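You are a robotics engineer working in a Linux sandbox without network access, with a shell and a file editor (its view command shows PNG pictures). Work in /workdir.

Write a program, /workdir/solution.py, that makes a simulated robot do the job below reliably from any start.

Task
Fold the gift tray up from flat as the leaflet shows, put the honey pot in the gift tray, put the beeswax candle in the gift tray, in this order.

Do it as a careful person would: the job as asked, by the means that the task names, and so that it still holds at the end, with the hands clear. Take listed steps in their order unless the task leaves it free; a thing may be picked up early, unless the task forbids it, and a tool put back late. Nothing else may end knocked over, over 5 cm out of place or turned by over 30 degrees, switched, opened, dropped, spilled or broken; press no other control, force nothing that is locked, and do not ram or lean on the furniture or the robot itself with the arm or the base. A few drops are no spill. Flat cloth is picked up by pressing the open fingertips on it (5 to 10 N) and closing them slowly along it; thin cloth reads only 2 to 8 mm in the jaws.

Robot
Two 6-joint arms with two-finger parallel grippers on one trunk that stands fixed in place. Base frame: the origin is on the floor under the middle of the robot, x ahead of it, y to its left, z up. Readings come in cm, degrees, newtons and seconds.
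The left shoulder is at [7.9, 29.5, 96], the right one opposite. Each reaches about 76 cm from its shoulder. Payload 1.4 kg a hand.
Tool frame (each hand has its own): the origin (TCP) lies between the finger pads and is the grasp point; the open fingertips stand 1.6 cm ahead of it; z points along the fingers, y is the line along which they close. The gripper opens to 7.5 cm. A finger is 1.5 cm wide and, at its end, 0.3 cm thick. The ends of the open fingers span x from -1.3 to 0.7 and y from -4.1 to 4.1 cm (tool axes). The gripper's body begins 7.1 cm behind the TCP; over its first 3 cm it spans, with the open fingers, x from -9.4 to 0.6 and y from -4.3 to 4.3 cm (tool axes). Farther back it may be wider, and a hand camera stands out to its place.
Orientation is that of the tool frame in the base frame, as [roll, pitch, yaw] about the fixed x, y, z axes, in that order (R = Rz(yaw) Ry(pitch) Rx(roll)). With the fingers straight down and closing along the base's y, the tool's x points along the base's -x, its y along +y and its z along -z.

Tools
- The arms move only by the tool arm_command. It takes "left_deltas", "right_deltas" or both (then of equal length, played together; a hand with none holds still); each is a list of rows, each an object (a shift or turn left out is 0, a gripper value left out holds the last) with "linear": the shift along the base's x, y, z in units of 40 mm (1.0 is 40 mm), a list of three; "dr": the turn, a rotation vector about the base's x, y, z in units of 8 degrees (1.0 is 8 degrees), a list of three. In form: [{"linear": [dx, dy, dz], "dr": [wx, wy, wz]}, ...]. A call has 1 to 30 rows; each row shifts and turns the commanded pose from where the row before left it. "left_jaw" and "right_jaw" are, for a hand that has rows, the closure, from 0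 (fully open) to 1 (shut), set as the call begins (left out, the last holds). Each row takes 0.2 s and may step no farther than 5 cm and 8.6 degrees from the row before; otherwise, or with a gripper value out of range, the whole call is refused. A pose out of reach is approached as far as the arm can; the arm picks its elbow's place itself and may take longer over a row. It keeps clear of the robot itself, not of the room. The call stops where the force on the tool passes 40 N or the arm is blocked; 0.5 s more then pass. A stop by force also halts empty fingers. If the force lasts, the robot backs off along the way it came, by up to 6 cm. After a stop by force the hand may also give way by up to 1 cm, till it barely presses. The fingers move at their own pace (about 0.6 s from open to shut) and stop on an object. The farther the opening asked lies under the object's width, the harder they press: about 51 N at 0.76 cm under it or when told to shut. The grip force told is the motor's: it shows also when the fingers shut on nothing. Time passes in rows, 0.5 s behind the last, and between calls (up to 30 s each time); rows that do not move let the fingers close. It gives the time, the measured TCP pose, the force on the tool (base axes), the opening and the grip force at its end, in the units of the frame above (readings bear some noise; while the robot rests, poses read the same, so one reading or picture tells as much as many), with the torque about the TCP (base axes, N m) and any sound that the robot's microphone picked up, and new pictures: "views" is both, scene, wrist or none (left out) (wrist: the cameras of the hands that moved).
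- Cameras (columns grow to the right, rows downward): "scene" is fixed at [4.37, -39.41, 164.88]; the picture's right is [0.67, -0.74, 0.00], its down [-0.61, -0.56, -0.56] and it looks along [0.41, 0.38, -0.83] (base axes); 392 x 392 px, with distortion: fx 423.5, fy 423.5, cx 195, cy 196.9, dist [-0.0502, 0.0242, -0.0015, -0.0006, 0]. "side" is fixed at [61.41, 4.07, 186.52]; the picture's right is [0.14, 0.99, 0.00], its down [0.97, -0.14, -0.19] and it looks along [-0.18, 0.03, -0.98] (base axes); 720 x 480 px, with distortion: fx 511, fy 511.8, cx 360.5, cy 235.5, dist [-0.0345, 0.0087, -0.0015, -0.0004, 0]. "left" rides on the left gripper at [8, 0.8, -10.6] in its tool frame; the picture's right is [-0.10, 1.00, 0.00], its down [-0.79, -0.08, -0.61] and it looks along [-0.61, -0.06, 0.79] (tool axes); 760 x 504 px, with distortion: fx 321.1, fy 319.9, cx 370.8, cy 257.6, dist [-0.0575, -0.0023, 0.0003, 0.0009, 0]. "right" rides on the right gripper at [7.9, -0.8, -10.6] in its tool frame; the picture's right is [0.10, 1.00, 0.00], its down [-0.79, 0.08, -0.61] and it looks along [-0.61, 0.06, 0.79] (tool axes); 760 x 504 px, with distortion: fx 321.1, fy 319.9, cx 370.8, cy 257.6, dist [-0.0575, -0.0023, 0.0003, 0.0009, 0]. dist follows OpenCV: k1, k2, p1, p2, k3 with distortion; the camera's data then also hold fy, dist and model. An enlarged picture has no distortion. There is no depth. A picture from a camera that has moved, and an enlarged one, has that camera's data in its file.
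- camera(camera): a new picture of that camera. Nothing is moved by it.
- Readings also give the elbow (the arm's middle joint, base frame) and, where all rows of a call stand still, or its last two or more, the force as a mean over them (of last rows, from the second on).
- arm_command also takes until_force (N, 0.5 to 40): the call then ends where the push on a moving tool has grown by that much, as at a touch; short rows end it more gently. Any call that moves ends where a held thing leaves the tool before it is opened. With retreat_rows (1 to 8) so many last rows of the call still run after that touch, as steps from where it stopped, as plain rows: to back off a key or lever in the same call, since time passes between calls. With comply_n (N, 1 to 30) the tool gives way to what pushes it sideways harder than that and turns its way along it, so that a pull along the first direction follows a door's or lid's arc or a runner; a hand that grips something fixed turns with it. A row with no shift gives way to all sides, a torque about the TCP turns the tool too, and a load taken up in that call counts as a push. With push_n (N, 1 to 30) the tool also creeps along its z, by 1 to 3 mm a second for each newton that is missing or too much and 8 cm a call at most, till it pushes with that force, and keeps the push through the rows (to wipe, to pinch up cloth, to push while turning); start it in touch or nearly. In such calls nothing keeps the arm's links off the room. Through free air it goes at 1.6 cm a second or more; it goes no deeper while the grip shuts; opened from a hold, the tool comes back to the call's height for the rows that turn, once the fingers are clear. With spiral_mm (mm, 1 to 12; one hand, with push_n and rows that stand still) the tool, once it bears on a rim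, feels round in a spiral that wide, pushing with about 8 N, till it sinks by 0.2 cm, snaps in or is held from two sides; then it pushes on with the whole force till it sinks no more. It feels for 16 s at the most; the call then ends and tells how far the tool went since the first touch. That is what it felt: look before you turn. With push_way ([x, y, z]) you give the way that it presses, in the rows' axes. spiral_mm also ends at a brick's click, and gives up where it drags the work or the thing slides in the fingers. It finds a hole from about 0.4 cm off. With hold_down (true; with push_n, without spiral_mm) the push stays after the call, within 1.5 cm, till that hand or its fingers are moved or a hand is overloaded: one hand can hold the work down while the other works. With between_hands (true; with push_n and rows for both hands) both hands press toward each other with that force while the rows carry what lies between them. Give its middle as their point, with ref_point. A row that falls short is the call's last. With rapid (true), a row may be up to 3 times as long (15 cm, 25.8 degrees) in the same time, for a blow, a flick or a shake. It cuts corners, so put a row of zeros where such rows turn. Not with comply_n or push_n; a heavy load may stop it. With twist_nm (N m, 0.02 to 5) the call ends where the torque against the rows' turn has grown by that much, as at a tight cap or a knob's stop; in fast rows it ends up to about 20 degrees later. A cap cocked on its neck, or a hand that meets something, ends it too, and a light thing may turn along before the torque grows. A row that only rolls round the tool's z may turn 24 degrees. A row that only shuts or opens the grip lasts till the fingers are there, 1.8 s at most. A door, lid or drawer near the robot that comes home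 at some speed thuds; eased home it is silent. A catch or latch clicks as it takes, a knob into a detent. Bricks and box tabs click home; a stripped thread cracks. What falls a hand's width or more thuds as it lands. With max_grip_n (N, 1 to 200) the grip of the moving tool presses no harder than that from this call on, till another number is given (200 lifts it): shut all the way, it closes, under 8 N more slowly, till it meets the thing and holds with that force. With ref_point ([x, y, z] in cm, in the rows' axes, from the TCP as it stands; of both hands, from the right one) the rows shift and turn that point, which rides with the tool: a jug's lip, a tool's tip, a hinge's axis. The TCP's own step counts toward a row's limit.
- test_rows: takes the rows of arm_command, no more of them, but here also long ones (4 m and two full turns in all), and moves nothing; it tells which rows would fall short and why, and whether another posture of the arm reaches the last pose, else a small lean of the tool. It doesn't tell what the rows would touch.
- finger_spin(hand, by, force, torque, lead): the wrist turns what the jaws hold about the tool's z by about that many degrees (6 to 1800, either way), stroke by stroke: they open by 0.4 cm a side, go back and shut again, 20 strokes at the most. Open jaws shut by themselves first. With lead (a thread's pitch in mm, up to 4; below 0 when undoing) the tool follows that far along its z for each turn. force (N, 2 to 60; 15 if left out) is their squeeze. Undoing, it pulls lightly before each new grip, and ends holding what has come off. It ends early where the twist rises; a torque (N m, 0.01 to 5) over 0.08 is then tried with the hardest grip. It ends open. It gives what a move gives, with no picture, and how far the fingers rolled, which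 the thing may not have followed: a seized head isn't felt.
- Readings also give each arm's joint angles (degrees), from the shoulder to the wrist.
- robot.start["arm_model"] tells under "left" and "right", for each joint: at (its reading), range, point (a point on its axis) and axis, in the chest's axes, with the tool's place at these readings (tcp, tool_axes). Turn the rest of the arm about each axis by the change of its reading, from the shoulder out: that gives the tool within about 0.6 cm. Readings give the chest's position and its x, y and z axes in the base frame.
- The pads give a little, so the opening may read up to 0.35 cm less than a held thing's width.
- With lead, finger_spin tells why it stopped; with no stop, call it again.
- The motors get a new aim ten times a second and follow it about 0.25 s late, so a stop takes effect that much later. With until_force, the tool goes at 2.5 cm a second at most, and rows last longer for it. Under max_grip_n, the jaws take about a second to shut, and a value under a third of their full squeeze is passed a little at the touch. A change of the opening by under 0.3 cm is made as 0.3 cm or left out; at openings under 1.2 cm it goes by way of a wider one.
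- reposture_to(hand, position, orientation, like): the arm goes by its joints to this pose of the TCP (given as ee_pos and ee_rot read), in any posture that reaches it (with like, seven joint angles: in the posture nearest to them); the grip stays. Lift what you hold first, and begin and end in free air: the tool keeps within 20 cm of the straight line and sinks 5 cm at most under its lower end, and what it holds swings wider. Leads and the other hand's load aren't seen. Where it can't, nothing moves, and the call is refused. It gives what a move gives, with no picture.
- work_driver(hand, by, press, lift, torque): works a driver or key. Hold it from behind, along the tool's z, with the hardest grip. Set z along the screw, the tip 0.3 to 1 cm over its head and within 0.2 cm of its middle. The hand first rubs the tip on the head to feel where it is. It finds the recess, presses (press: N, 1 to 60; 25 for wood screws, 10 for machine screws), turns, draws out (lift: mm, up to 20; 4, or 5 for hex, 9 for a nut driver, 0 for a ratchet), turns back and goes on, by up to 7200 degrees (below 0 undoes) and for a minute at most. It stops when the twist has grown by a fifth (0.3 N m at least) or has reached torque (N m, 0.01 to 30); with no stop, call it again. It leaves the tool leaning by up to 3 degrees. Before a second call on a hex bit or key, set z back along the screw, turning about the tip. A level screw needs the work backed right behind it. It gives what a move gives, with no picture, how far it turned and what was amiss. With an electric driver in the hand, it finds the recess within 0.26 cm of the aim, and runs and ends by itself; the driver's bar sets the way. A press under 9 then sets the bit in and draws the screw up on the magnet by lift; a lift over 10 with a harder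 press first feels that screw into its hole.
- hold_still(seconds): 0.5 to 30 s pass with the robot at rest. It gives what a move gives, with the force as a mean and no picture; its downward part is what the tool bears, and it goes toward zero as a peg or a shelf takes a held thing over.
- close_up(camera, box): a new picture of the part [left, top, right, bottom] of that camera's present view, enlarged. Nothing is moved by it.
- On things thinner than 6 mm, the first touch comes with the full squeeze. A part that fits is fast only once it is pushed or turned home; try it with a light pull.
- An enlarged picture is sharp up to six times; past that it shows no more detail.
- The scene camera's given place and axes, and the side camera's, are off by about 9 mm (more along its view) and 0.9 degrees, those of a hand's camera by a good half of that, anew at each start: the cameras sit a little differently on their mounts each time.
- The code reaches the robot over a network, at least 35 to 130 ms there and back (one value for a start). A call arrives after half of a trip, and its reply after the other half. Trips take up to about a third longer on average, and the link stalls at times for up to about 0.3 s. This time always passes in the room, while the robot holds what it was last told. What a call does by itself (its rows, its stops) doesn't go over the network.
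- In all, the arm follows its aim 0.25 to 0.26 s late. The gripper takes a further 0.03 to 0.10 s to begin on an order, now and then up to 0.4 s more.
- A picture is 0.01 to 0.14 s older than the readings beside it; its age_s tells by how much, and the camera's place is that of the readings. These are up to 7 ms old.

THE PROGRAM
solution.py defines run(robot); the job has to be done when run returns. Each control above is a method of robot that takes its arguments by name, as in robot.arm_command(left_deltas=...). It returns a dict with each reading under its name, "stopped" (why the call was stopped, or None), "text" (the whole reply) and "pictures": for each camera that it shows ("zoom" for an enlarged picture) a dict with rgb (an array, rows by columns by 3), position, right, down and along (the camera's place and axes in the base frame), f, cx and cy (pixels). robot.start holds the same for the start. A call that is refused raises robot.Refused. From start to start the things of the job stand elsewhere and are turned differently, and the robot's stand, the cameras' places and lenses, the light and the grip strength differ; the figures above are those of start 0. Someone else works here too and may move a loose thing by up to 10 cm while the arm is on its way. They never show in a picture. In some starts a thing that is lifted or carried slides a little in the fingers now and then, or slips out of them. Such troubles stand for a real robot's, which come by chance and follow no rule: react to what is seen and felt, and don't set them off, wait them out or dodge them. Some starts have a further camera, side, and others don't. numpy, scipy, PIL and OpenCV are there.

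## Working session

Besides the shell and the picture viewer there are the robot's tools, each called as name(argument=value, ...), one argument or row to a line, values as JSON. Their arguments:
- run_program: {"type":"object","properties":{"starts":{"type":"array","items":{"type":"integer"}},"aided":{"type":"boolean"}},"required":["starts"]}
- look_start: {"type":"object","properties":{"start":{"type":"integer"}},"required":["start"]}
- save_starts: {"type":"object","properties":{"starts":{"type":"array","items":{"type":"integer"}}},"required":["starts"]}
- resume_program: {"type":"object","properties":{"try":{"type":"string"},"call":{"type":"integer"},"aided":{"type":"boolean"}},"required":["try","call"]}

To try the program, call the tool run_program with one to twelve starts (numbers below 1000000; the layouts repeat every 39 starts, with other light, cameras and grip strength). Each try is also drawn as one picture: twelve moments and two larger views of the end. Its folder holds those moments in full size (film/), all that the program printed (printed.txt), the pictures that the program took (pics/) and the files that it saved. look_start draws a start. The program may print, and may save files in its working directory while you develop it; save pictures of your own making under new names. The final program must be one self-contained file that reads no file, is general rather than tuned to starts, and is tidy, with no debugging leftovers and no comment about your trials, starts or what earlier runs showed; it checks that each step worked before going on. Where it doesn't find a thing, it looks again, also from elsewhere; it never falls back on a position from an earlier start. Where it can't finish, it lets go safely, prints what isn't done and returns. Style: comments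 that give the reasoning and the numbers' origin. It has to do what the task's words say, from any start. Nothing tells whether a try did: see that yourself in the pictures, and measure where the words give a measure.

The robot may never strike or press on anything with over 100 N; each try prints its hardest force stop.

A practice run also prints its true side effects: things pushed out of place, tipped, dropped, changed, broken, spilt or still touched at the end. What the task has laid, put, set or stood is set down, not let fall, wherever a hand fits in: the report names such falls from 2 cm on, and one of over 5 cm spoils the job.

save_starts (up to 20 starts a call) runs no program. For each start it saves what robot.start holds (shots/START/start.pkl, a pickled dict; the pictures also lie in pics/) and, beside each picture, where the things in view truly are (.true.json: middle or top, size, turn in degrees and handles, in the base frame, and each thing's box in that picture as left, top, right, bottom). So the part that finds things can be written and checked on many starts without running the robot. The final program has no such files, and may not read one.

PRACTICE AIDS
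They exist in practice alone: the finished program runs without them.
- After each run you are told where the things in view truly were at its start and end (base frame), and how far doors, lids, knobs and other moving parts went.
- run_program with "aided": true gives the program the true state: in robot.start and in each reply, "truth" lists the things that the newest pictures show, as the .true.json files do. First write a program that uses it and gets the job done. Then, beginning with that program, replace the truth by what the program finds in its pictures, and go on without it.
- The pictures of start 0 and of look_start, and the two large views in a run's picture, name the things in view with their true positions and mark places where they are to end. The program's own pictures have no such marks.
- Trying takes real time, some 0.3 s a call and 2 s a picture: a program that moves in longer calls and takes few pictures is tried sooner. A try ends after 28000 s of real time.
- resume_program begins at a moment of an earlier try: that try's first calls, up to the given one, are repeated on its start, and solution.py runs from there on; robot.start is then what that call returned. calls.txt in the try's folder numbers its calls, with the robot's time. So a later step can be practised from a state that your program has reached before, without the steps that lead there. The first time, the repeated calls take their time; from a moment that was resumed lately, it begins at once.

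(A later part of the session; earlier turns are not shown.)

run_program(
  starts=[86,87,88,89,90,92,93,95,96],
  aided=true,
)

```text
start 86: the program ran to its end; ended at 686 s after 391 calls; force stops 0; side effects: none; picture: runs/067_start86/film.png
truly, at the start (base frame, cm): gift tray middle [45.4, 0.6, 74.1], turned 37.0 degrees; honey pot middle [51.9, 38.1, 77.2], turned -100.0 degrees; gift tray inside top [45.2, 0.9, 74.3], turned 37.0 degrees; beeswax candle middle [50.6, -24.9, 76.7], turned -96.0 degrees; gift tray left inner wall middle [31.6, -10.0, 74.1], turned to -0.0 degrees (shut 90.0, open 0.0); gift tray left front ear middle [41.7, -12.5, 74.1], turned to -0.0 degrees (shut 90.0, open 0.0)
truly, at the end (base frame, cm): gift tray middle [36.9, 0.6, 74.1], turned 91.0 degrees; honey pot middle [36.8, 4.0, 77.5], turned -180.0 degrees; gift tray inside top [36.5, 0.6, 74.3], turned 91.0 degrees; beeswax candle middle [37.0, -3.0, 77.0], turned -96.0 degrees; gift tray left wall top middle [37.0, -7.9, 79.5], turned to 86.6 degrees (shut 90.0, open 0.0); gift tray right wall top middle [36.8, 9.1, 79.5], turned to 87.7 degrees (shut 90.0, open 0.0); gift tray left outer wall middle [37.0, -8.3, 76.8], turned to 89.5 degrees (shut 90.0, open 0.0); gift tray right outer wall middle [36.8, 9.4, 76.8], turned to 89.5 degrees (shut 90.0, open 0.0); gift tray left inner wall middle [37.0, -7.6, 76.9], turned to 92.6 degrees (shut 90.0, open 0.0); gift tray left back ear middle [33.8, -8.0, 76.6], turned to 89.5 degrees (shut 90.0, open 0.0); gift tray right inner wall middle [36.8, 8.7, 76.9], turned to 91.6 degrees (shut 90.0, open 0.0); gift tray right back ear middle [33.6, 9.1, 76.6], turned to 89.5 degrees (shut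 90.0, open 0.0); gift tray left front ear middle [40.2, -7.9, 76.7], turned to 89.5 degrees (shut 90.0, open 0.0); gift tray right front ear middle [40.0, 9.1, 76.7], turned to 89.5 degrees (shut 90.0, open 0.0); gift tray back wall middle [31.3, 0.5, 76.8], turned to 90.6 degrees (shut 90.0, open 0.0); gift tray front wall middle [42.5, 0.6, 76.8], turned to 89.6 degrees (shut 90.0, open 0.0)
truly, parts that move: gift tray left inner wall turns from 90 (shut) to 0 (open) degrees: -0 at the start, -0 to 111 on the way, 92.6 at the end; gift tray left front ear turns from 90 (shut) to 0 (open) degrees: -0 at the start, -72 to 154.8 on the way, 89.5 at the end; gift tray right back ear turns from 90 (shut) to 0 (open) degrees: -0 at the start, -68.7 to 156.9 on the way, 89.5 at the end; gift tray left wall top turns from 90 (shut) to 0 (open) degrees: -0 at the start, -0 to 99.7 on the way, 86.6 at the end; gift tray back wall turns from 90 (shut) to 0 (open) degrees: -0 at the start, -0 to 158 on the way, 90.6 at the end; gift tray left outer wall turns from 90 (shut) to 0 (open) degrees: 0 at the start, -4.1 to 90.5 on the way, 89.5 at the end; gift tray front wall turns from 90 (shut) to 0 (open) degrees: -0 at the start, -0 to 159 on the way, 89.6 at the end; gift tray right outer wall turns from 90 (shut) to 0 (open) degrees: 0 at the start, 0 to 90.6 on the way, 89.5 at the end
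finished after 19 steps

start 87: the program ran to its end; ended at 719 s after 402 calls; force stops 0; side effects: none; picture: runs/067_start87/film.png
truly, at the start (base frame, cm): gift tray middle [38.3, 8.9, 74.1], turned 55.0 degrees; honey pot middle [50.1, 38.0, 77.2], turned -75.0 degrees; gift tray inside top [38.0, 9.1, 74.3], turned 55.0 degrees; beeswax candle middle [46.3, -30.1, 76.7], turned -108.0 degrees; gift tray right back ear middle [37.9, 22.6, 74.1], turned to -0.0 degrees (shut 90.0, open 0.0); gift tray left inner wall middle [28.4, -5.4, 74.1], turned to -0.0 degrees (shut 90.0, open 0.0); gift tray left front ear middle [38.7, -4.8, 74.1], turned to -0.0 degrees (shut 90.0, open 0.0); gift tray left wall top middle [30.0, -3.0, 74.1], turned to -0.0 degrees (shut 90.0, open 0.0)
truly, at the end (base frame, cm): gift tray middle [36.7, -0.2, 74.1], turned 90.0 degrees; honey pot middle [36.7, 3.4, 77.5], turned -175.0 degrees; gift tray inside top [36.3, -0.2, 74.3], turned 90.0 degrees; beeswax candle middle [36.7, -3.6, 77.0], turned -114.0 degrees; gift tray left wall top middle [36.6, -8.7, 79.5], turned to 87.1 degrees (shut 90.0, open 0.0); gift tray right wall top middle [36.7, 8.3, 79.5], turned to 87.1 degrees (shut 90.0, open 0.0); gift tray left outer wall middle [36.6, -9.1, 76.8], turned to 89.5 degrees (shut 90.0, open 0.0); gift tray right outer wall middle [36.7, 8.6, 76.8], turned to 89.5 degrees (shut 90.0, open 0.0); gift tray left inner wall middle [36.6, -8.4, 76.9], turned to 92.2 degrees (shut 90.0, open 0.0); gift tray right inner wall middle [36.7, 7.9, 76.9], turned to 92.1 degrees (shut 90.0, open 0.0); gift tray left back ear middle [33.5, -8.7, 76.6], turned to 89.5 degrees (shut 90.0, open 0.0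); gift tray right back ear middle [33.6, 8.3, 76.6], turned to 89.5 degrees (shut 90.0, open 0.0); gift tray left front ear middle [39.8, -8.7, 76.7], turned to 89.5 degrees (shut 90.0, open 0.0); gift tray right front ear middle [39.9, 8.3, 76.7], turned to 89.5 degrees (shut 90.0, open 0.0); gift tray back wall middle [31.1, -0.2, 76.8], turned to 90.6 degrees (shut 90.0, open 0.0); gift tray front wall middle [42.4, -0.2, 76.8], turned to 89.6 degrees (shut 90.0, open 0.0)
truly, parts that move: gift tray right back ear turns from 90 (shut) to 0 (open) degrees: -0 at the start, -70.3 to 156.7 on the way, 89.5 at the end; gift tray left inner wall turns from 90 (shut) to 0 (open) degrees: -0 at the start, -0 to 110.7 on the way, 92.2 at the end; gift tray left front ear turns from 90 (shut) to 0 (open) degrees: -0 at the start, -73.4 to 155.2 on the way, 89.5 at the end; gift tray left wall top turns from 90 (shut) to 0 (open) degrees: -0 at the start, -0 to 99.7 on the way, 87.1 at the end; gift tray right wall top turns from 90 (shut) to 0 (open) degrees: -0 at the start, -0 to 100.1 on the way, 87.1 at the end; gift tray right outer wall turns from 90 (shut) to 0 (open) degrees: 0 at the start, 0 to 90.5 on the way, 89.5 at the end; gift tray right inner wall turns from 90 (shut) to 0 (open) degrees: -0 at the start, -0 to 110.8 on the way, 92.1 at the end; gift tray back wall turns from 90 (shut) to 0 (open) degrees: -0 at the start, -0 to 158.4 on the way, 90.6 at the end
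finished after 20 steps

start 88: the program ran to its end; ended at 708 s after 390 calls; force stops 0; side effects: none; picture: runs/067_start88/film.png
truly, at the start (base frame, cm): gift tray middle [46.9, 0.9, 74.1], turned -9.0 degrees; honey pot middle [54.8, 30.6, 77.2], turned -79.0 degrees; gift tray inside top [47.0, 1.3, 74.3], turned -9.0 degrees; beeswax candle middle [48.9, -35.0, 76.7], turned -116.0 degrees; gift tray left front ear middle [34.8, -5.5, 74.1], turned to -0.0 degrees (shut 90.0, open 0.0); gift tray front wall middle [45.6, -7.4, 74.1], turned to -0.0 degrees (shut 90.0, open 0.0); gift tray left wall top middle [32.6, 3.1, 74.1], turned to -0.0 degrees (shut 90.0, open 0.0); gift tray left outer wall middle [35.6, 2.6, 74.1], turned to -0.0 degrees (shut 90.0, open 0.0); gift tray left inner wall middle [29.7, 3.6, 74.1], turned to -0.0 degrees (shut 90.0, open 0.0); gift tray left back ear middle [37.3, 10.6, 74.1], turned to 0.0 degrees (shut 90.0, open 0.0); gift tray right front ear middle [56.5, -8.9, 74.1], turned to -0.0 degrees (shut 90.0, open 0.0); gift tray back wall middle [48.2, 9.1, 74.1], turned to -0.0 degrees (shut 90.0, open 0.0); gift tray right outer wall middle [58.3, -0.9, 74.1], turned to 0.0 degrees (shut 90.0, open 0.0); gift tray right wall top middle [61.2, -1.4, 74.1], turned to -0.0 degrees (shut 90.0, open 0.0); gift tray right back ear middle [59.0, 7.2, 74.1], turned to -0.0 degrees (shut 90.0, open 0.0); gift tray right inner wall middle [64.1, -1.8, 74.1], turned to -0.0 degrees (shut 90.0, open 0.0)
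truly, at the end (base frame, cm): gift tray middle [38.6, -0.8, 74.1], turned 89.0 degrees; honey pot middle [38.8, 2.8, 77.5], turned -179.0 degrees; gift tray inside top [38.2, -0.8, 74.3], turned 89.0 degrees; beeswax candle middle [38.6, -4.4, 77.0], turned -116.0 degrees; gift tray right wall top middle [38.8, 7.7, 79.4], turned to 89.0 degrees (shut 90.0, open 0.0); gift tray left wall top middle [38.5, -9.4, 79.5], turned to 87.7 degrees (shut 90.0, open 0.0); gift tray right outer wall middle [38.8, 8.0, 76.8], turned to 89.5 degrees (shut 90.0, open 0.0); gift tray right inner wall middle [38.8, 7.3, 76.9], turned to 90.2 degrees (shut 90.0, open 0.0); gift tray right back ear middle [35.6, 7.7, 76.6], turned to 89.5 degrees (shut 90.0, open 0.0); gift tray left outer wall middle [38.5, -9.7, 76.8], turned to 89.5 degrees (shut 90.0, open 0.0); gift tray left inner wall middle [38.5, -9.0, 76.9], turned to 91.5 degrees (shut 90.0, open 0.0); gift tray right front ear middle [42.0, 7.6, 76.7], turned to 89.5 degrees (shut 90.0, open 0.0); gift tray left back ear middle [35.3, -9.3, 76.6], turned to 89.5 degrees (shut 90.0, open 0.0); gift tray left front ear middle [41.7, -9.4, 76.7], turned to 89.5 degrees (shut 90.0, open 0.0); gift tray back wall middle [33.0, -0.7, 76.8], turned to 90.5 degrees (shut 90.0, open 0.0); gift tray front wall middle [44.3, -0.9, 76.8], turned to 89.4 degrees (shut 90.0, open 0.0)
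truly, parts that move: gift tray left front ear turns from 90 (shut) to 0 (open) degrees: -0 at the start, -42.7 to 155.6 on the way, 89.5 at the end; gift tray front wall turns from 90 (shut) to 0 (open) degrees: -0 at the start, -0 to 150.7 on the way, 89.4 at the end; gift tray left wall top turns from 90 (shut) to 0 (open) degrees: -0 at the start, -0 to 99.7 on the way, 87.7 at the end; gift tray left outer wall turns from 90 (shut) to 0 (open) degrees: -0 at the start, -3.5 to 90.5 on the way, 89.5 at the end; gift tray left inner wall turns from 90 (shut) to 0 (open) degrees: -0 at the start, -0 to 111.4 on the way, 91.5 at the end; gift tray left back ear turns from 90 (shut) to 0 (open) degrees: 0 at the start, -68 to 156.2 on the way, 89.5 at the end; gift tray right front ear turns from 90 (shut) to 0 (open) degrees: -0 at the start, -42.7 to 154.6 on the way, 89.5 at the end; gift tray back wall turns from 90 (shut) to 0 (open) degrees: -0 at the start, -0 to 157.8 on the way, 90.5 at the end
finished after 18 steps

start 89: the program ran to its end; ended at 709 s after 406 calls; force stops 0; side effects: none; picture: runs/067_start89/film.png
truly, at the start (base frame, cm): gift tray middle [50.6, 7.3, 74.1], turned -80.0 degrees; honey pot middle [49.4, 35.4, 77.2], turned -73.0 degrees; gift tray inside top [51.0, 7.3, 74.3], turned -80.0 degrees; beeswax candle middle [53.1, -29.1, 76.7], turned -77.0 degrees; gift tray left inner wall middle [47.6, 24.4, 74.1], turned to -0.0 degrees (shut 90.0, open 0.0); gift tray left front ear middle [40.7, 16.6, 74.1], turned to -0.0 degrees (shut 90.0, open 0.0); gift tray left wall top middle [48.1, 21.5, 74.1], turned to -0.0 degrees (shut 90.0, open 0.0); gift tray left outer wall middle [48.6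, 18.6, 74.1], turned to 0.0 degrees (shut 90.0, open 0.0)
truly, at the end (base frame, cm): gift tray middle [37.3, 0.2, 74.1], turned 90.0 degrees; honey pot middle [37.2, 4.3, 77.5], turned -172.0 degrees; gift tray inside top [36.9, 0.2, 74.3], turned 90.0 degrees; beeswax candle middle [37.4, -3.5, 77.0], turned -57.0 degrees; gift tray left wall top middle [37.3, -8.3, 79.4], turned to 89.1 degrees (shut 90.0, open 0.0); gift tray right wall top middle [37.3, 8.7, 79.5], turned to 87.6 degrees (shut 90.0, open 0.0); gift tray left outer wall middle [37.3, -8.7, 76.8], turned to 89.5 degrees (shut 90.0, open 0.0); gift tray right outer wall middle [37.3, 9.0, 76.8], turned to 89.5 degrees (shut 90.0, open 0.0); gift tray left inner wall middle [37.3, -7.9, 76.8], turned to 90.1 degrees (shut 90.0, open 0.0); gift tray left back ear middle [34.1, -8.3, 76.7], turned to 89.5 degrees (shut 90.0, open 0.0); gift tray right inner wall middle [37.3, 8.3, 76.9], turned to 91.6 degrees (shut 90.0, open 0.0); gift tray right back ear middle [34.2, 8.7, 76.7], turned to 89.5 degrees (shut 90.0, open 0.0); gift tray left front ear middle [40.5, -8.3, 76.7], turned to 89.5 degrees (shut 90.0, open 0.0); gift tray right front ear middle [40.5, 8.7, 76.7], turned to 89.5 degrees (shut 90.0, open 0.0); gift tray back wall middle [31.7, 0.2, 76.8], turned to 90.2 degrees (shut 90.0, open 0.0); gift tray front wall middle [43.0, 0.2, 76.8], turned to 89.4 degrees (shut 90.0, open 0.0)
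truly, parts that move: gift tray left inner wall turns from 90 (shut) to 0 (open) degrees: -0 at the start, -0 to 111.6 on the way, 90.1 at the end; gift tray left front ear turns from 90 (shut) to 0 (open) degrees: -0 at the start, -46.6 to 155.6 on the way, 89.5 at the end; gift tray left wall top turns from 90 (shut) to 0 (open) degrees: -0 at the start, -0 to 99.8 on the way, 89.1 at the end; gift tray left outer wall turns from 90 (shut) to 0 (open) degrees: 0 at the start, -4.1 to 90.6 on the way, 89.5 at the end; gift tray left back ear turns from 90 (shut) to 0 (open) degrees: 0 at the start, -66.1 to 156.4 on the way, 89.5 at the end; gift tray front wall turns from 90 (shut) to 0 (open) degrees: -0 at the start, -0 to 151.8 on the way, 89.4 at the end; gift tray right front ear turns from 90 (shut) to 0 (open) degrees: -0 at the start, -46.6 to 155.4 on the way, 89.5 at the end; gift tray right inner wall turns from 90 (shut) to 0 (open) degrees: -0 at the start, -0 to 112 on the way, 91.6 at the end
finished after 20 steps

start 90: the program ran to its end; ended at 726 s after 403 calls; force stops 0; side effects: none; picture: runs/067_start90/film.png
truly, at the start (base frame, cm): gift tray middle [38.8, 0.2, 74.1], turned -81.0 degrees; honey pot middle [48.6, 30.6, 77.2], turned -97.0 degrees; gift tray inside top [39.2, 0.3, 74.3], turned -81.0 degrees; beeswax candle middle [55.8, -29.2, 76.7], turned -59.0 degrees; gift tray left inner wall middle [36.1, 17.4, 74.1], turned to -0.0 degrees (shut 90.0, open 0.0); gift tray right inner wall middle [41.4, -17.0, 74.1], turned to -0.0 degrees (shut 90.0, open 0.0); gift tray right front ear middle [32.4, -11.8, 74.1], turned to -0.0 degrees (shut 90.0, open 0.0); gift tray left wall top middle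 [36.6, 14.5, 74.1], turned to -0.0 degrees (shut 90.0, open 0.0); gift tray right wall top middle [41.0, -14.1, 74.1], turned to -0.0 degrees (shut 90.0, open 0.0); gift tray right outer wall middle [40.5, -11.1, 74.1], turned to 0.0 degrees (shut 90.0, open 0.0); gift tray left outer wall middle [37.0, 11.6, 74.1], turned to 0.0 degrees (shut 90.0, open 0.0); gift tray left front ear middle [29.0, 9.8, 74.1], turned to -0.0 degrees (shut 90.0, open 0.0)
truly, at the end (base frame, cm): gift tray middle [36.6, 0.0, 74.1], turned 87.0 degrees; honey pot middle [36.8, 3.7, 77.5], turned 163.0 degrees; gift tray inside top [36.2, 0.0, 74.3], turned 87.0 degrees; beeswax candle middle [36.3, -3.6, 77.0], turned -20.0 degrees; gift tray left wall top middle [36.1, -8.5, 79.5], turned to 88.8 degrees (shut 90.0, open 0.0); gift tray right wall top middle [37.0, 8.5, 79.5], turned to 87.5 degrees (shut 90.0, open 0.0); gift tray left outer wall middle [36.0, -8.8, 76.8], turned to 89.5 degrees (shut 90.0, open 0.0); gift tray left inner wall middle [36.1, -8.1, 76.9], turned to 90.4 degrees (shut 90.0, open 0.0); gift tray left back ear middle [32.9, -8.3, 76.7], turned to 89.5 degrees (shut 90.0, open 0.0); gift tray right outer wall middle [37.1, 8.8, 76.8], turned to 89.5 degrees (shut 90.0, open 0.0); gift tray left front ear middle [39.2, -8.7, 76.7], turned to 89.5 degrees (shut 90.0, open 0.0); gift tray right back ear middle [33.8, 8.7, 76.7], turned to 89.5 degrees (shut 90.0, open 0.0); gift tray right inner wall middle [37.0, 8.1, 76.9], turned to 91.7 degrees (shut 90.0, open 0.0); gift tray right front ear middle [40.2, 8.3, 76.7], turned to 89.5 degrees (shut 90.0, open 0.0); gift tray back wall middle [30.9, 0.3, 76.8], turned to 89.4 degrees (shut 90.0, open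 0.0); gift tray front wall middle [42.2, -0.3, 76.8], turned to 89.7 degrees (shut 90.0, open 0.0)
truly, parts that move: gift tray left inner wall turns from 90 (shut) to 0 (open) degrees: -0 at the start, -0 to 102 on the way, 90.4 at the end; gift tray right inner wall turns from 90 (shut) to 0 (open) degrees: -0 at the start, -0 to 111.7 on the way, 91.7 at the end; gift tray right front ear turns from 90 (shut) to 0 (open) degrees: -0 at the start, -73.7 to 155.1 on the way, 89.5 at the end; gift tray left wall top turns from 90 (shut) to 0 (open) degrees: -0 at the start, -0 to 99.8 on the way, 88.8 at the end; gift tray right wall top turns from 90 (shut) to 0 (open) degrees: -0 at the start, -0 to 99.9 on the way, 87.5 at the end; gift tray right outer wall turns from 90 (shut) to 0 (open) degrees: 0 at the start, 0 to 90.6 on the way, 89.5 at the end; gift tray left outer wall turns from 90 (shut) to 0 (open) degrees: 0 at the start, -3.2 to 90.6 on the way, 89.5 at the end; gift tray left front ear turns from 90 (shut) to 0 (open) degrees: -0 at the start, -73.7 to 155 on the way, 89.5 at the end
finished after 19 steps

start 92: the program ran to its end; ended at 670 s after 416 calls; force stops 0; side effects: none; picture: runs/067_start92/film.png
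truly, at the start (base frame, cm): gift tray middle [44.5, 13.4, 74.1], turned -53.0 degrees; honey pot middle [45.0, 48.3, 77.2], turned -102.0 degrees; gift tray inside top [44.8, 13.6, 74.3], turned -53.0 degrees; beeswax candle middle [43.2, -19.3, 76.7], turned -112.0 degrees; gift tray left wall top middle [35.9, 25.0, 74.1], turned to -0.0 degrees (shut 90.0, open 0.0); gift tray left inner wall middle [34.1, 27.3, 74.1], turned to -0.0 degrees (shut 90.0, open 0.0); gift tray left outer wall middle [37.6, 22.6, 74.1], turned to 0.0 degrees (shut 90.0, open 0.0); gift tray left front ear middle [31.4, 17.3, 74.1], turned to -0.0 degrees (shut 90.0, open 0.0); gift tray front wall middle [37.9, 8.4, 74.1], turned to -0.0 degrees (shut 90.0, open 0.0); gift tray left back ear middle [44.5, 27.1, 74.1], turned to 0.0 degrees (shut 90.0, open 0.0); gift tray right front ear middle [44.5, -0.3, 74.1], turned to -0.0 degrees (shut 90.0, open 0.0); gift tray back wall middle [51.2, 18.4, 74.1], turned to -0.0 degrees (shut 90.0, open 0.0); gift tray right outer wall middle [51.4, 4.2, 74.1], turned to 0.0 degrees (shut 90.0, open 0.0); gift tray right wall top middle [53.2, 1.8, 74.1], turned to -0.0 degrees (shut 90.0, open 0.0); gift tray right inner wall middle [55.0, -0.6, 74.1], turned to -0.0 degrees (shut 90.0, open 0.0); gift tray right back ear middle [57.6, 9.5, 74.1], turned to -0.0 degrees (shut 90.0, open 0.0)
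truly, at the end (base frame, cm): gift tray middle [39.8, 4.5, 74.1], turned 90.0 degrees; honey pot middle [45.0, 48.3, 77.2], turned -102.0 degrees; gift tray inside top [39.4, 4.5, 74.3], turned 90.0 degrees; beeswax candle middle [43.2, -19.3, 76.7], turned -112.0 degrees; gift tray left inner wall middle [39.8, -11.6, 78.7], turned to 0.7 degrees (shut 90.0, open 0.0); gift tray right wall top middle [39.7, 13.1, 79.5], turned to 86.8 degrees (shut 90.0, open 0.0); gift tray left wall top middle [39.8, -9.1, 77.1], turned to 1.0 degrees (shut 90.0, open 0.0); gift tray right outer wall middle [39.7, 13.4, 76.8], turned to 89.4 degrees (shut 90.0, open 0.0); gift tray right inner wall middle [39.7, 12.7, 76.9], turned to 92.4 degrees (shut 90.0, open 0.0); gift tray right back ear middle [36.5, 13.0, 76.8], turned to 89.5 degrees (shut 90.0, open 0.0); gift tray left back ear middle [36.5, -4.1, 76.8], turned to 87.7 degrees (shut 90.0, open 0.0); gift tray right front ear middle [43.0, 13.1, 76.7], turned to 89.5 degrees (shut 90.0, open 0.0); gift tray left front ear middle [43.1, -4.0, 76.7], turned to 88.7 degrees (shut 90.0, open 0.0); gift tray left outer wall middle [39.8, -6.6, 75.5], turned to 31.1 degrees (shut 90.0, open 0.0); gift tray back wall middle [34.0, 4.5, 76.8], turned to 88.1 degrees (shut 90.0, open 0.0); gift tray front wall middle [45.5, 4.6, 76.8], turned to 88.2 degrees (shut 90.0, open 0.0)
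truly, parts that move: gift tray left wall top turns from 90 (shut) to 0 (open) degrees: -0 at the start, -0 to 1.8 on the way, 1 at the end; gift tray left inner wall turns from 90 (shut) to 0 (open) degrees: -0 at the start, -0 to 0.8 on the way, 0.7 at the end; gift tray left outer wall turns from 90 (shut) to 0 (open) degrees: 0 at the start, -4.4 to 62.8 on the way, 31.1 at the end; gift tray left front ear turns from 90 (shut) to 0 (open) degrees: -0 at the start, -74.9 to 154.8 on the way, 88.7 at the end; gift tray front wall turns from 90 (shut) to 0 (open) degrees: -0 at the start, -0 to 159.9 on the way, 88.2 at the end; gift tray left back ear turns from 90 (shut) to 0 (open) degrees: 0 at the start, -32 to 157 on the way, 87.7 at the end; gift tray right front ear turns from 90 (shut) to 0 (open) degrees: -0 at the start, -74.9 to 155.1 on the way, 89.5 at the end; gift tray back wall turns from 90 (shut) to 0 (open) degrees: -0 at the start, -0 to 147.9 on the way, 88.1 at the end
roll_end: no posture was found to roll an end
roll_end: no posture was found to roll an end
roll_end: no posture was found to roll an end
roll_end: no posture was found to roll an end
roll_end: no posture was found to roll an end
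roll_end: no posture was found to roll an end
GAVE UP in step 23 roll_end did not succeed

start 93: the program ran to its end; ended at 744 s after 412 calls; force stops 0; side effects: none; picture: runs/067_start93/film.png
truly, at the start (base frame, cm): gift tray middle [45.4, 12.5, 74.1], turned -98.0 degrees; honey pot middle [55.4, 45.2, 77.2], turned -54.0 degrees; gift tray inside top [45.8, 12.4, 74.3], turned -98.0 degrees; beeswax candle middle [53.7, -17.8, 76.7], turned -108.0 degrees; gift tray left front ear middle [38.9, 24.5, 74.1], turned to -0.0 degrees (shut 90.0, open 0.0); gift tray front wall middle [37.2, 13.7, 74.1], turned to -0.0 degrees (shut 90.0, open 0.0); gift tray left outer wall middle [47.1, 23.9, 74.1], turned to 0.0 degrees (shut 90.0, open 0.0); gift tray left wall top middle [47.5, 26.8, 74.1], turned to -0.0 degrees (shut 90.0, open 0.0); gift tray left inner wall middle [48.0, 29.7, 74.1], turned to -0.0 degrees (shut 90.0, open 0.0); gift tray right front ear middle [35.7, 2.9, 74.1], turned to -0.0 degrees (shut 90.0, open 0.0); gift tray left back ear middle [55.1, 22.1, 74.1], turned to 0.0 degrees (shut 90.0, open 0.0); gift tray back wall middle [53.6, 11.3, 74.1], turned to -0.0 degrees (shut 90.0, open 0.0); gift tray right outer wall middle [43.7, 1.1, 74.1], turned to 0.0 degrees (shut 90.0, open 0.0); gift tray right wall top middle [43.3, -1.8, 74.1], turned to -0.0 degrees (shut 90.0, open 0.0); gift tray right inner wall middle [42.9, -4.7, 74.1], turned to -0.0 degrees (shut 90.0, open 0.0); gift tray right back ear middle [51.9, 0.5, 74.1], turned to -0.0 degrees (shut 90.0, open 0.0)
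truly, at the end (base frame, cm): gift tray middle [38.0, 0.2, 74.1], turned -90.0 degrees; honey pot middle [38.1, 3.9, 77.5], turned -150.0 degrees; gift tray inside top [38.4, 0.2, 74.3], turned -90.0 degrees; beeswax candle middle [38.1, -3.4, 77.0], turned -108.0 degrees; gift tray right wall top middle [38.0, -8.3, 79.5], turned to 87.2 degrees (shut 90.0, open 0.0); gift tray left wall top middle [38.1, 8.7, 79.5], turned to 86.5 degrees (shut 90.0, open 0.0); gift tray right outer wall middle [38.0, -8.6, 76.8], turned to 89.5 degrees (shut 90.0, open 0.0); gift tray left outer wall middle [38.1, 9.1, 76.8], turned to 89.5 degrees (shut 90.0, open 0.0); gift tray right inner wall middle [38.0, -7.9, 76.9], turned to 92.0 degrees (shut 90.0, open 0.0); gift tray left inner wall middle [38.1, 8.4, 76.9], turned to 92.7 degrees (shut 90.0, open 0.0); gift tray right front ear middle [34.8, -8.3, 76.7], turned to 89.5 degrees (shut 90.0, open 0.0); gift tray left front ear middle [34.9, 8.7, 76.7], turned to 89.5 degrees (shut 90.0, open 0.0); gift tray right back ear middle [41.2, -8.3, 76.7], turned to 89.5 degrees (shut 90.0, open 0.0); gift tray left back ear middle [41.3, 8.7, 76.7], turned to 89.5 degrees (shut 90.0, open 0.0); gift tray front wall middle [32.4, 0.2, 76.8], turned to 89.4 degrees (shut 90.0, open 0.0); gift tray back wall middle [43.7, 0.2, 76.8], turned to 89.4 degrees (shut 90.0, open 0.0)
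truly, parts that move: gift tray left front ear turns from 90 (shut) to 0 (open) degrees: -0 at the start, -29.3 to 156.9 on the way, 89.5 at the end; gift tray front wall turns from 90 (shut) to 0 (open) degrees: -0 at the start, -0 to 147.3 on the way, 89.4 at the end; gift tray left outer wall turns from 90 (shut) to 0 (open) degrees: 0 at the start, 0 to 90.5 on the way, 89.5 at the end; gift tray left wall top turns from 90 (shut) to 0 (open) degrees: -0 at the start, -0 to 99.5 on the way, 86.5 at the end; gift tray left inner wall turns from 90 (shut) to 0 (open) degrees: -0 at the start, -0 to 110.9 on the way, 92.7 at the end; gift tray right front ear turns from 90 (shut) to 0 (open) degrees: -0 at the start, -29.3 to 156.2 on the way, 89.5 at the end; gift tray left back ear turns from 90 (shut) to 0 (open) degrees: 0 at the start, -31 to 154.2 on the way, 89.5 at the end; gift tray back wall turns from 90 (shut) to 0 (open) degrees: -0 at the start, -0 to 147.7 on the way, 89.4 at the end
finished after 20 steps

start 95: the program ran to its end; ended at 714 s after 406 calls; force stops 0; side effects: none; picture: runs/067_start95/film.png
truly, at the start (base frame, cm): gift tray middle [46.1, 8.3, 74.1], turned 131.0 degrees; honey pot middle [52.9, 38.0, 77.2], turned -69.0 degrees; gift tray inside top [45.8, 8.1, 74.3], turned 131.0 degrees; beeswax candle middle [48.3, -18.4, 76.7], turned -106.0 degrees; gift tray right inner wall middle [34.7, 21.5, 74.1], turned to -0.0 degrees (shut 90.0, open 0.0); gift tray right wall top middle [36.6, 19.2, 74.1], turned to -0.0 degrees (shut 90.0, open 0.0); gift tray right front ear middle [45.1, 22.0, 74.1], turned to -0.0 degrees (shut 90.0, open 0.0); gift tray right outer wall middle [38.6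, 17.0, 74.1], turned to 0.0 degrees (shut 90.0, open 0.0)
truly, at the end (base frame, cm): gift tray middle [37.0, 2.0, 74.1], turned -90.0 degrees; honey pot middle [37.3, 5.3, 77.5], turned -168.0 degrees; gift tray inside top [37.4, 2.0, 74.3], turned -90.0 degrees; beeswax candle middle [37.3, -0.8, 77.0], turned -106.0 degrees; gift tray right wall top middle [37.0, -6.6, 79.5], turned to 87.3 degrees (shut 90.0, open 0.0); gift tray left wall top middle [37.1, 10.5, 79.5], turned to 85.8 degrees (shut 90.0, open 0.0); gift tray right outer wall middle [37.0, -6.9, 76.8], turned to 89.5 degrees (shut 90.0, open 0.0); gift tray right inner wall middle [37.0, -6.2, 76.9], turned to 91.9 degrees (shut 90.0, open 0.0); gift tray right front ear middle [33.8, -6.5, 76.7], turned to 89.5 degrees (shut 90.0, open 0.0); gift tray left outer wall middle [37.1, 10.8, 76.8], turned to 89.5 degrees (shut 90.0, open 0.0); gift tray left inner wall middle [37.1, 10.1, 76.9], turned to 93.4 degrees (shut 90.0, open 0.0); gift tray left front ear middle [33.9, 10.5, 76.7], turned to 89.5 degrees (shut 90.0, open 0.0); gift tray right back ear middle [40.2, -6.6, 76.7], turned to 89.5 degrees (shut 90.0, open 0.0); gift tray left back ear middle [40.3, 10.5, 76.7], turned to 89.5 degrees (shut 90.0, open 0.0); gift tray front wall middle [31.4, 2.0, 76.8], turned to 90.1 degrees (shut 90.0, open 0.0); gift tray back wall middle [42.7, 1.9, 76.8], turned to 89.4 degrees (shut 90.0, open 0.0)
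truly, parts that move: gift tray right inner wall turns from 90 (shut) to 0 (open) degrees: -0 at the start, -0 to 108.9 on the way, 91.9 at the end; gift tray right wall top turns from 90 (shut) to 0 (open) degrees: -0 at the start, -0 to 99.8 on the way, 87.3 at the end; gift tray right front ear turns from 90 (shut) to 0 (open) degrees: -0 at the start, -62.3 to 156.4 on the way, 89.5 at the end; gift tray right outer wall turns from 90 (shut) to 0 (open) degrees: 0 at the start, -3.8 to 90.5 on the way, 89.5 at the end; gift tray right back ear turns from 90 (shut) to 0 (open) degrees: -0 at the start, -66.3 to 155.2 on the way, 89.5 at the end; gift tray front wall turns from 90 (shut) to 0 (open) degrees: -0 at the start, -0 to 156.1 on the way, 90.1 at the end; gift tray left back ear turns from 90 (shut) to 0 (open) degrees: 0 at the start, -66.3 to 155.8 on the way, 89.5 at the end; gift tray back wall turns from 90 (shut) to 0 (open) degrees: -0 at the start, -0 to 157.8 on the way, 89.4 at the end
finished after 19 steps

start 96: the program ran to its end; ended at 752 s after 424 calls; force stops 0; side effects: none; picture: runs/067_start96/film.png
truly, at the start (base frame, cm): gift tray middle [45.7, -5.5, 74.1], turned 101.0 degrees; honey pot middle [54.4, 23.1, 77.2], turned -56.0 degrees; gift tray inside top [45.3, -5.5, 74.3], turned 101.0 degrees; beeswax candle middle [54.9, -38.1, 76.7], turned -68.0 degrees; gift tray left back ear middle [39.8, -17.8, 74.1], turned to 0.0 degrees (shut 90.0, open 0.0); gift tray back wall middle [37.5, -7.1, 74.1], turned to -0.0 degrees (shut 90.0, open 0.0); gift tray left outer wall middle [48.0, -16.7, 74.1], turned to 0.0 degrees (shut 90.0, open 0.0); gift tray left wall top middle [48.5,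 -19.6, 74.1], turned to -0.0 degrees (shut 90.0, open 0.0); gift tray right back ear middle [35.5, 3.7, 74.1], turned to -0.0 degrees (shut 90.0, open 0.0); gift tray left inner wall middle [49.1, -22.5, 74.1], turned to -0.0 degrees (shut 90.0, open 0.0); gift tray right outer wall middle [43.4, 5.8, 74.1], turned to 0.0 degrees (shut 90.0, open 0.0); gift tray left front ear middle [55.9, -14.6, 74.1], turned to -0.0 degrees (shut 90.0, open 0.0); gift tray front wall middle [53.8, -3.8, 74.1], turned to -0.0 degrees (shut 90.0, open 0.0); gift tray right wall top middle [42.8, 8.7, 74.1], turned to -0.0 degrees (shut 90.0, open 0.0); gift tray right inner wall middle [42.2, 11.6, 74.1], turned to -0.0 degrees (shut 90.0, open 0.0); gift tray right front ear middle [51.5, 6.9, 74.1], turned to -0.0 degrees (shut 90.0, open 0.0)
truly, at the end (base frame, cm): gift tray middle [39.9, -0.2, 74.1], turned 90.0 degrees; honey pot middle [40.1, 3.9, 77.5], turned -136.0 degrees; gift tray inside top [39.5, -0.2, 74.3], turned 90.0 degrees; beeswax candle middle [39.7, -3.4, 77.0], turned -48.0 degrees; gift tray left wall top middle [39.8, -8.7, 79.5], turned to 87.9 degrees (shut 90.0, open 0.0); gift tray right wall top middle [40.0, 8.3, 79.5], turned to 87.6 degrees (shut 90.0, open 0.0); gift tray left outer wall middle [39.8, -9.1, 76.8], turned to 89.5 degrees (shut 90.0, open 0.0); gift tray left inner wall middle [39.8, -8.4, 76.9], turned to 91.4 degrees (shut 90.0, open 0.0); gift tray right outer wall middle [40.0, 8.6, 76.8], turned to 89.5 degrees (shut 90.0, open 0.0); gift tray left back ear middle [36.7, -8.7, 76.6], turned to 89.5 degrees (shut 90.0, open 0.0); gift tray right inner wall middle [40.0, 7.9, 76.9], turned to 91.6 degrees (shut 90.0, open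 0.0); gift tray right back ear middle [36.8, 8.3, 76.6], turned to 89.5 degrees (shut 90.0, open 0.0); gift tray left front ear middle [43.0, -8.8, 76.7], turned to 89.5 degrees (shut 90.0, open 0.0); gift tray right front ear middle [43.2, 8.3, 76.7], turned to 89.5 degrees (shut 90.0, open 0.0); gift tray back wall middle [34.3, -0.2, 76.8], turned to 90.6 degrees (shut 90.0, open 0.0); gift tray front wall middle [45.6, -0.3, 76.8], turned to 89.4 degrees (shut 90.0, open 0.0)
truly, parts that move: gift tray left back ear turns from 90 (shut) to 0 (open) degrees: 0 at the start, -68.6 to 156.9 on the way, 89.5 at the end; gift tray back wall turns from 90 (shut) to 0 (open) degrees: -0 at the start, -0 to 158 on the way, 90.6 at the end; gift tray left outer wall turns from 90 (shut) to 0 (open) degrees: 0 at the start, 0 to 90.6 on the way, 89.5 at the end; gift tray left wall top turns from 90 (shut) to 0 (open) degrees: -0 at the start, -0 to 99.9 on the way, 87.9 at the end; gift tray right back ear turns from 90 (shut) to 0 (open) degrees: -0 at the start, -68.6 to 156.1 on the way, 89.5 at the end; gift tray left inner wall turns from 90 (shut) to 0 (open) degrees: -0 at the start, -0 to 109.9 on the way, 91.4 at the end; gift tray right outer wall turns from 90 (shut) to 0 (open) degrees: 0 at the start, -4 to 90.6 on the way, 89.5 at the end; gift tray left front ear turns from 90 (shut) to 0 (open) degrees: -0 at the start, -58.5 to 154.7 on the way, 89.5 at the end
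review: a move ended early (right hand out of reach, approached as far as the arm can)
finished after 20 steps
```

```bash
cd /workdir && ./sum.sh 067 92; sed -n '/=== step 15 /,/=== step 19 /p' runs/067_start92/out.txt | cut -c1-210 | grep -v "^[0-9]* t[0-9]" | head -70
```

```text
## 067_start92
0@0 survey  (43.9,13.6) y-53.3
1@14 slide  (36.6,3.2) y-16.7
2@28 slide  (31.8,0.1) y0.5
3@46 first_wall   W62/1 | W64/1
4@68 second_wall -1  W62/65 | W63/64
5@95 turn_across  (34.0,2.7) y44.5 W61/62 | W62/64
6@108 turn_across  (33.3,4.1) y90.0 W60/60 | W62/62
7@121 set_wall 1  W87/60 E-14/-10/1/0 | W87/62 E-14/-14/1/0
8@144 set_wall -1  W87/91 E-14/-10/-40/-42 | W87/93 E-14/-14/-40/-40
9@167 fold_ear 1 1  E88/-10/-41/-41 | E90/-14/-40/-40
10@185 fold_ear 1 -1  E89/-10/89/-42 | E90/-14/90/-40
11@204 fold_ear -1 1  E89/91/89/-42 | E90/91/90/-40
12@222 fold_ear -1 -1  E88/91/89/86 | E90/91/90/90
13@240 raise_end 1  E89/91/89/86 O33/2/1/0/0/1 | E89/91/89/90 O33/1/1/0/0/0
14@255 raise_end -1  E88/91/89/87 O33/2/1/32/0/2 | E89/90/89/89 O33/1/1/32/1/1
15@270 roll_end 1 (left) click (33.6,4.3) y91.7 W88/87 O90/90/90/30/1/2 | W88/88 O89/87/92/31/1/1
16@312 roll_end -1 **no posture was found to roll an end roll_end:1670 pin:1526 choose:2010 choose:1031** (33.6,4.3) y91.7 W88/88 O90/90/90/30/1/2 | W88/88 O89/87/92/31/1/1
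17@327 roll_end -1 **no posture was found to roll an end roll_end:1670 pin:1526 choose:2010 choose:1031** (33.6,4.3) y91.7 W88/88 O90/90/90/30/2/3 | W88/88 O89/87/92/31/1/1
18@340 shift_tray  
19@353 roll_end -1 **no posture was found to roll an end roll_end:1670 pin:1526 choose:2010 choose:1031** (36.3,4.5) y90.5 W88/88 O91/90/90/30/2/3 | W88/88 O89/87/92/31/1/1
20@367 roll_end -1 **no posture was found to roll an end roll_end:1670 pin:1526 choose:2010 choose:1031** (36.3,4.4) y90.4 W88/88 O91/90/90/30/2/3 | W88/88 O89/87/92/31/1/1
21@381 shift_tray  
22@395 roll_end -1 **no posture was found to roll an end roll_end:1670 pin:1526 choose:2010 choose:1031** (39.1,4.4) y90.4 W88/88 O90/90/90/29/3/4 | W88/88 O89/87/92/31/1/1
23@406 roll_end -1 **no posture was found to roll an end roll_end:1670 pin:1526 choose:2010 choose:1031** (39.1,4.4) y90.4 W88/88 O90/90/90/28/3/4 | W88/88 O89/87/92/31/1/1
 <run_path>.Failed: roll_end did not succeed
=== step 15 call 270 t484
>>> roll_end [1]
   test right (row 6: the arm would meet the robot's body; short by 5.4 cm and 0.0 d
   test right (row 6: the arm would meet the robot's body; short by 3.4 cm and 6.0 d
   test right (row 6: the arm would meet the robot's body; short by 4.3 cm and 0.0 d
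   test right (row 7: the arm would meet the robot's body; short by 6.2 cm and 11.0 
   choose roll an end 1005 best 0.8 took 0.3 [] l cam-179 tilt0 way0 r cam178 tilt21 way60
278 fit145 l ok 173/230 m0 (33.6,4.5,0.0) y91.4 W87/88 E88/91/89/87 O33/2/1/32/0/2
278 fit146 r ok 202/237 m0 (33.7,4.5,0.0) y91.4 W87/88 E88/91/89/87 O32/2/1/32/1/2
281 fit147 l ok 166/200 m0 (33.7,4.7,0.0) y91.5 W87/88 E88/91/89/87 O32/2/1/32/1/2 | T (34.3,4.4,0.0) y91.0 W87/90 E89/88/89/89 O33/1/1/32/1/1
   !! 294 ['stopped=stopped in row 2 (left hand): the held thing left the tool; the commanded pose is now the measured one']
   !! 300 ['heard=click, click']
312 fit148 l ok 146/186 m0 (33.7,4.6,0.0) y92.0 W88/88 E89/91/89/87 O91/90/90/30/1/2 | T (34.3,4.3,0.0) y92.0 W88/88 E90/88/90/89 O89/87/92/31/1/1
312 fit149 r ok 158/180 m0 (33.6,4.3,0.0) y91.7 W88/87 E89/89/89/87 O90/90/90/30/1/2
312 fit150 l ok 133/183 m0 (33.7,4.7,0.0) y91.9 W88/88 E89/90/89/88 O53/41/67/30/1/2
312 fit151 r ok 159/242 m0 (33.7,4.4,0.0) y91.6 W88/88 E89/89/89/87 O55/41/67/30/1/2
312 fit152 l ok 146/186 m0 (33.7,4.6,0.0) y92.0 W88/88 E89/91/89/87 O91/70/110/30/1/2
312 fit153 r ok 158/184 m0 (33.6,4.3,0.0) y91.7 W88/87 E89/89/89/87 O90/70/110/30/1/2
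312 fit154 l ok 132/228 m0 (33.7,4.7,0.0) y91.9 W88/88 E89/90/89/88 O52/30/5/30/1/2
312 fit155 r ok 157/255 m0 (33.7,4.3,0.0) y91.6 W88/88 E89/89/89/87 O52/30/5/30/1/2
312 fit156 l ok 132/228 m0 (33.7,4.7,0.0) y91.9 W88/88 E89/90/89/88 O25/42/68/30/1/2
312 fit157 r ok 159/245 m0 (33.7,4.4,0.0) y91.7 W88/88 E89/89/89/87 O27/51/77/30/1/2
312 fit158 l BAD 132/250 m0 (33.7,4.7,0.0) y91.5 W89/89 E89/91/89/87 O32/2/1/32/1/2
312 fit159 r ok 157/257 m0 (33.6,4.2,0.0) y91.6 W88/88 E89/89/89/87 O32/2/1/30/2/2
312 fit160 l BAD 132/252 m0 (33.6,4.2,0.0) y91.6 W88/88 E89/89/89/87 O32/2/1/30/2/2
   notice h? [44.2 48.8] T[45.0, 48.3, 77.2] b [ 42.7 -19.5] T[43.2, -19.3, 76.7] 0.1s
<<< (33.6,4.3,0.0) y91.7 W88/87 E89/89/89/87 O90/90/90/30/1/2 | T (34.3,4.3,0.0) y92.0 W88/88 E90/88/90/89 O89/87/92/31/1/1 edge 22.3
=== step 16 call 312 t550
>>> roll_end [-1]
   test left  (row 6: the arm would meet the robot's body; short by 5.6 cm and 0.0 d
   test left  (row 7: the arm would meet the robot's body; short by 6.2 cm and 12.0 
   test left  (row 5: the arm would meet the robot's body; short by 4.4 cm and 0.0 d
   test left  (row 5: the arm would meet the robot's body; short by 4.1 cm and 0.0 d
   test left  (row 6: the arm would meet the robot's body; short by 4.7 cm and 9.0 d
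   test left  (row 6: the arm would meet the robot's body; short by 3.6 cm and 7.0 d
FAILED no posture was found to roll an end roll_end:1670 pin:1526 choose:2010 choose:1031
327 fit161 l ok 147/187 m0 (33.5,4.3,0.0) y91.8 W88/88 E89/89/89/86 O91/90/90/30/1/3
327 fit162 r ok 156/179 m0 (33.6,4.3,0.0) y91.7 W88/88 E89/88/89/87 O90/90/90/30/1/2
   notice h? [44.2 48.8] T[45.0, 48.3, 77.2] b [ 42.6 -19.4] T[43.2, -19.3, 76.7] 0.0s
<<< (33.6,4.3,0.0) y91.7 W88/88 E89/88/89/87 O90/90/90/30/1/2 | T (34.3,4.3,0.0) y92.0 W88/88 E90/88/90/89 O89/87/92/31/1/1 edge 22.2
=== step 17 call 327 t563
>>> roll_end [-1]
   test left  (row 6: the arm would meet the robot's body; short by 5.6 cm and 0.0 d
   test left  (row 5: the arm would meet the robot's body; short by 4.3 cm and 0.0 d
   test left  (row 6: the arm would meet the robot's body; short by 1.4 cm and 0.0 d
   test left  (row 5: the arm would meet the robot's body; short by 4.1 cm and 0.0 d
FAILED no posture was found to roll an end roll_end:1670 pin:1526 choose:2010 choose:1031
340 fit163 l ok 145/185 m0 (33.5,4.3,0.0) y91.8 W88/88 E89/88/89/86 O91/90/90/29/2/3
340 fit164 r ok 157/180 m0 (33.6,4.3,0.0) y91.7 W88/88 E89/88/89/87 O90/90/90/30/2/3
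   notice h? [44.2 48.8] T[45.0, 48.3, 77.2] b [ 42.7 -19.4] T[43.2, -19.3, 76.7] 0.0s
<<< (33.6,4.3,0.0) y91.7 W88/88 E89/88/89/87 O90/90/90/30/2/3 | T (34.3,4.3,0.0) y92.0 W88/88 E90/88/90/89 O89/87/92/31/1/1 edge 22.2
=== step 18 call 340 t575
>>> shift_tray []
   choose drag the tray 170 best 6.3 took 6.3 [('wall', -1)] r cam-91 tilt15 way99 l cam-166 tilt28 way-80
344 fit165 l ok 131/173 m0 (33.6,4.3,0.0) y91.7 W88/87 E89/88/89/87 O90/90/90/30/1/3
344 fit166 r ok 99/118 m0 (33.6,4.3,0.0) y91.8 W88/87 E89/88/89/88 O90/90/90/30/2/3
353 fit167 l ok 146/186 m0 (36.2,4.5,0.0) y90.5 W88/88 E89/89/89/88 O91/90/90/29/2/3 | T (37.0,4.5,0.0) y90.0 W88/88 E90/88/90/89 O89/87/92/31/1/1
353 fit168 r ok 159/178 m0 (36.3,4.4,0.0) y90.4 W88/88 E89/89/89/87 O91/90/90/30/1/2
   notice h? [44.2 48.8] T[45.0, 48.3, 77.2] b [ 42.6 -19.5] T[43.2, -19.3, 76.7] 0.1s
<<< (36.3,4.4,0.0) y90.4 W88/88 E89/89/89/87 O91/90/90/30/1/2 | T (37.0,4.5,0.0) y90.0 W88/88 E90/88/90/89 O89/87/92/31/1/1 edge 22.2
=== step 19 call 353 t595
```

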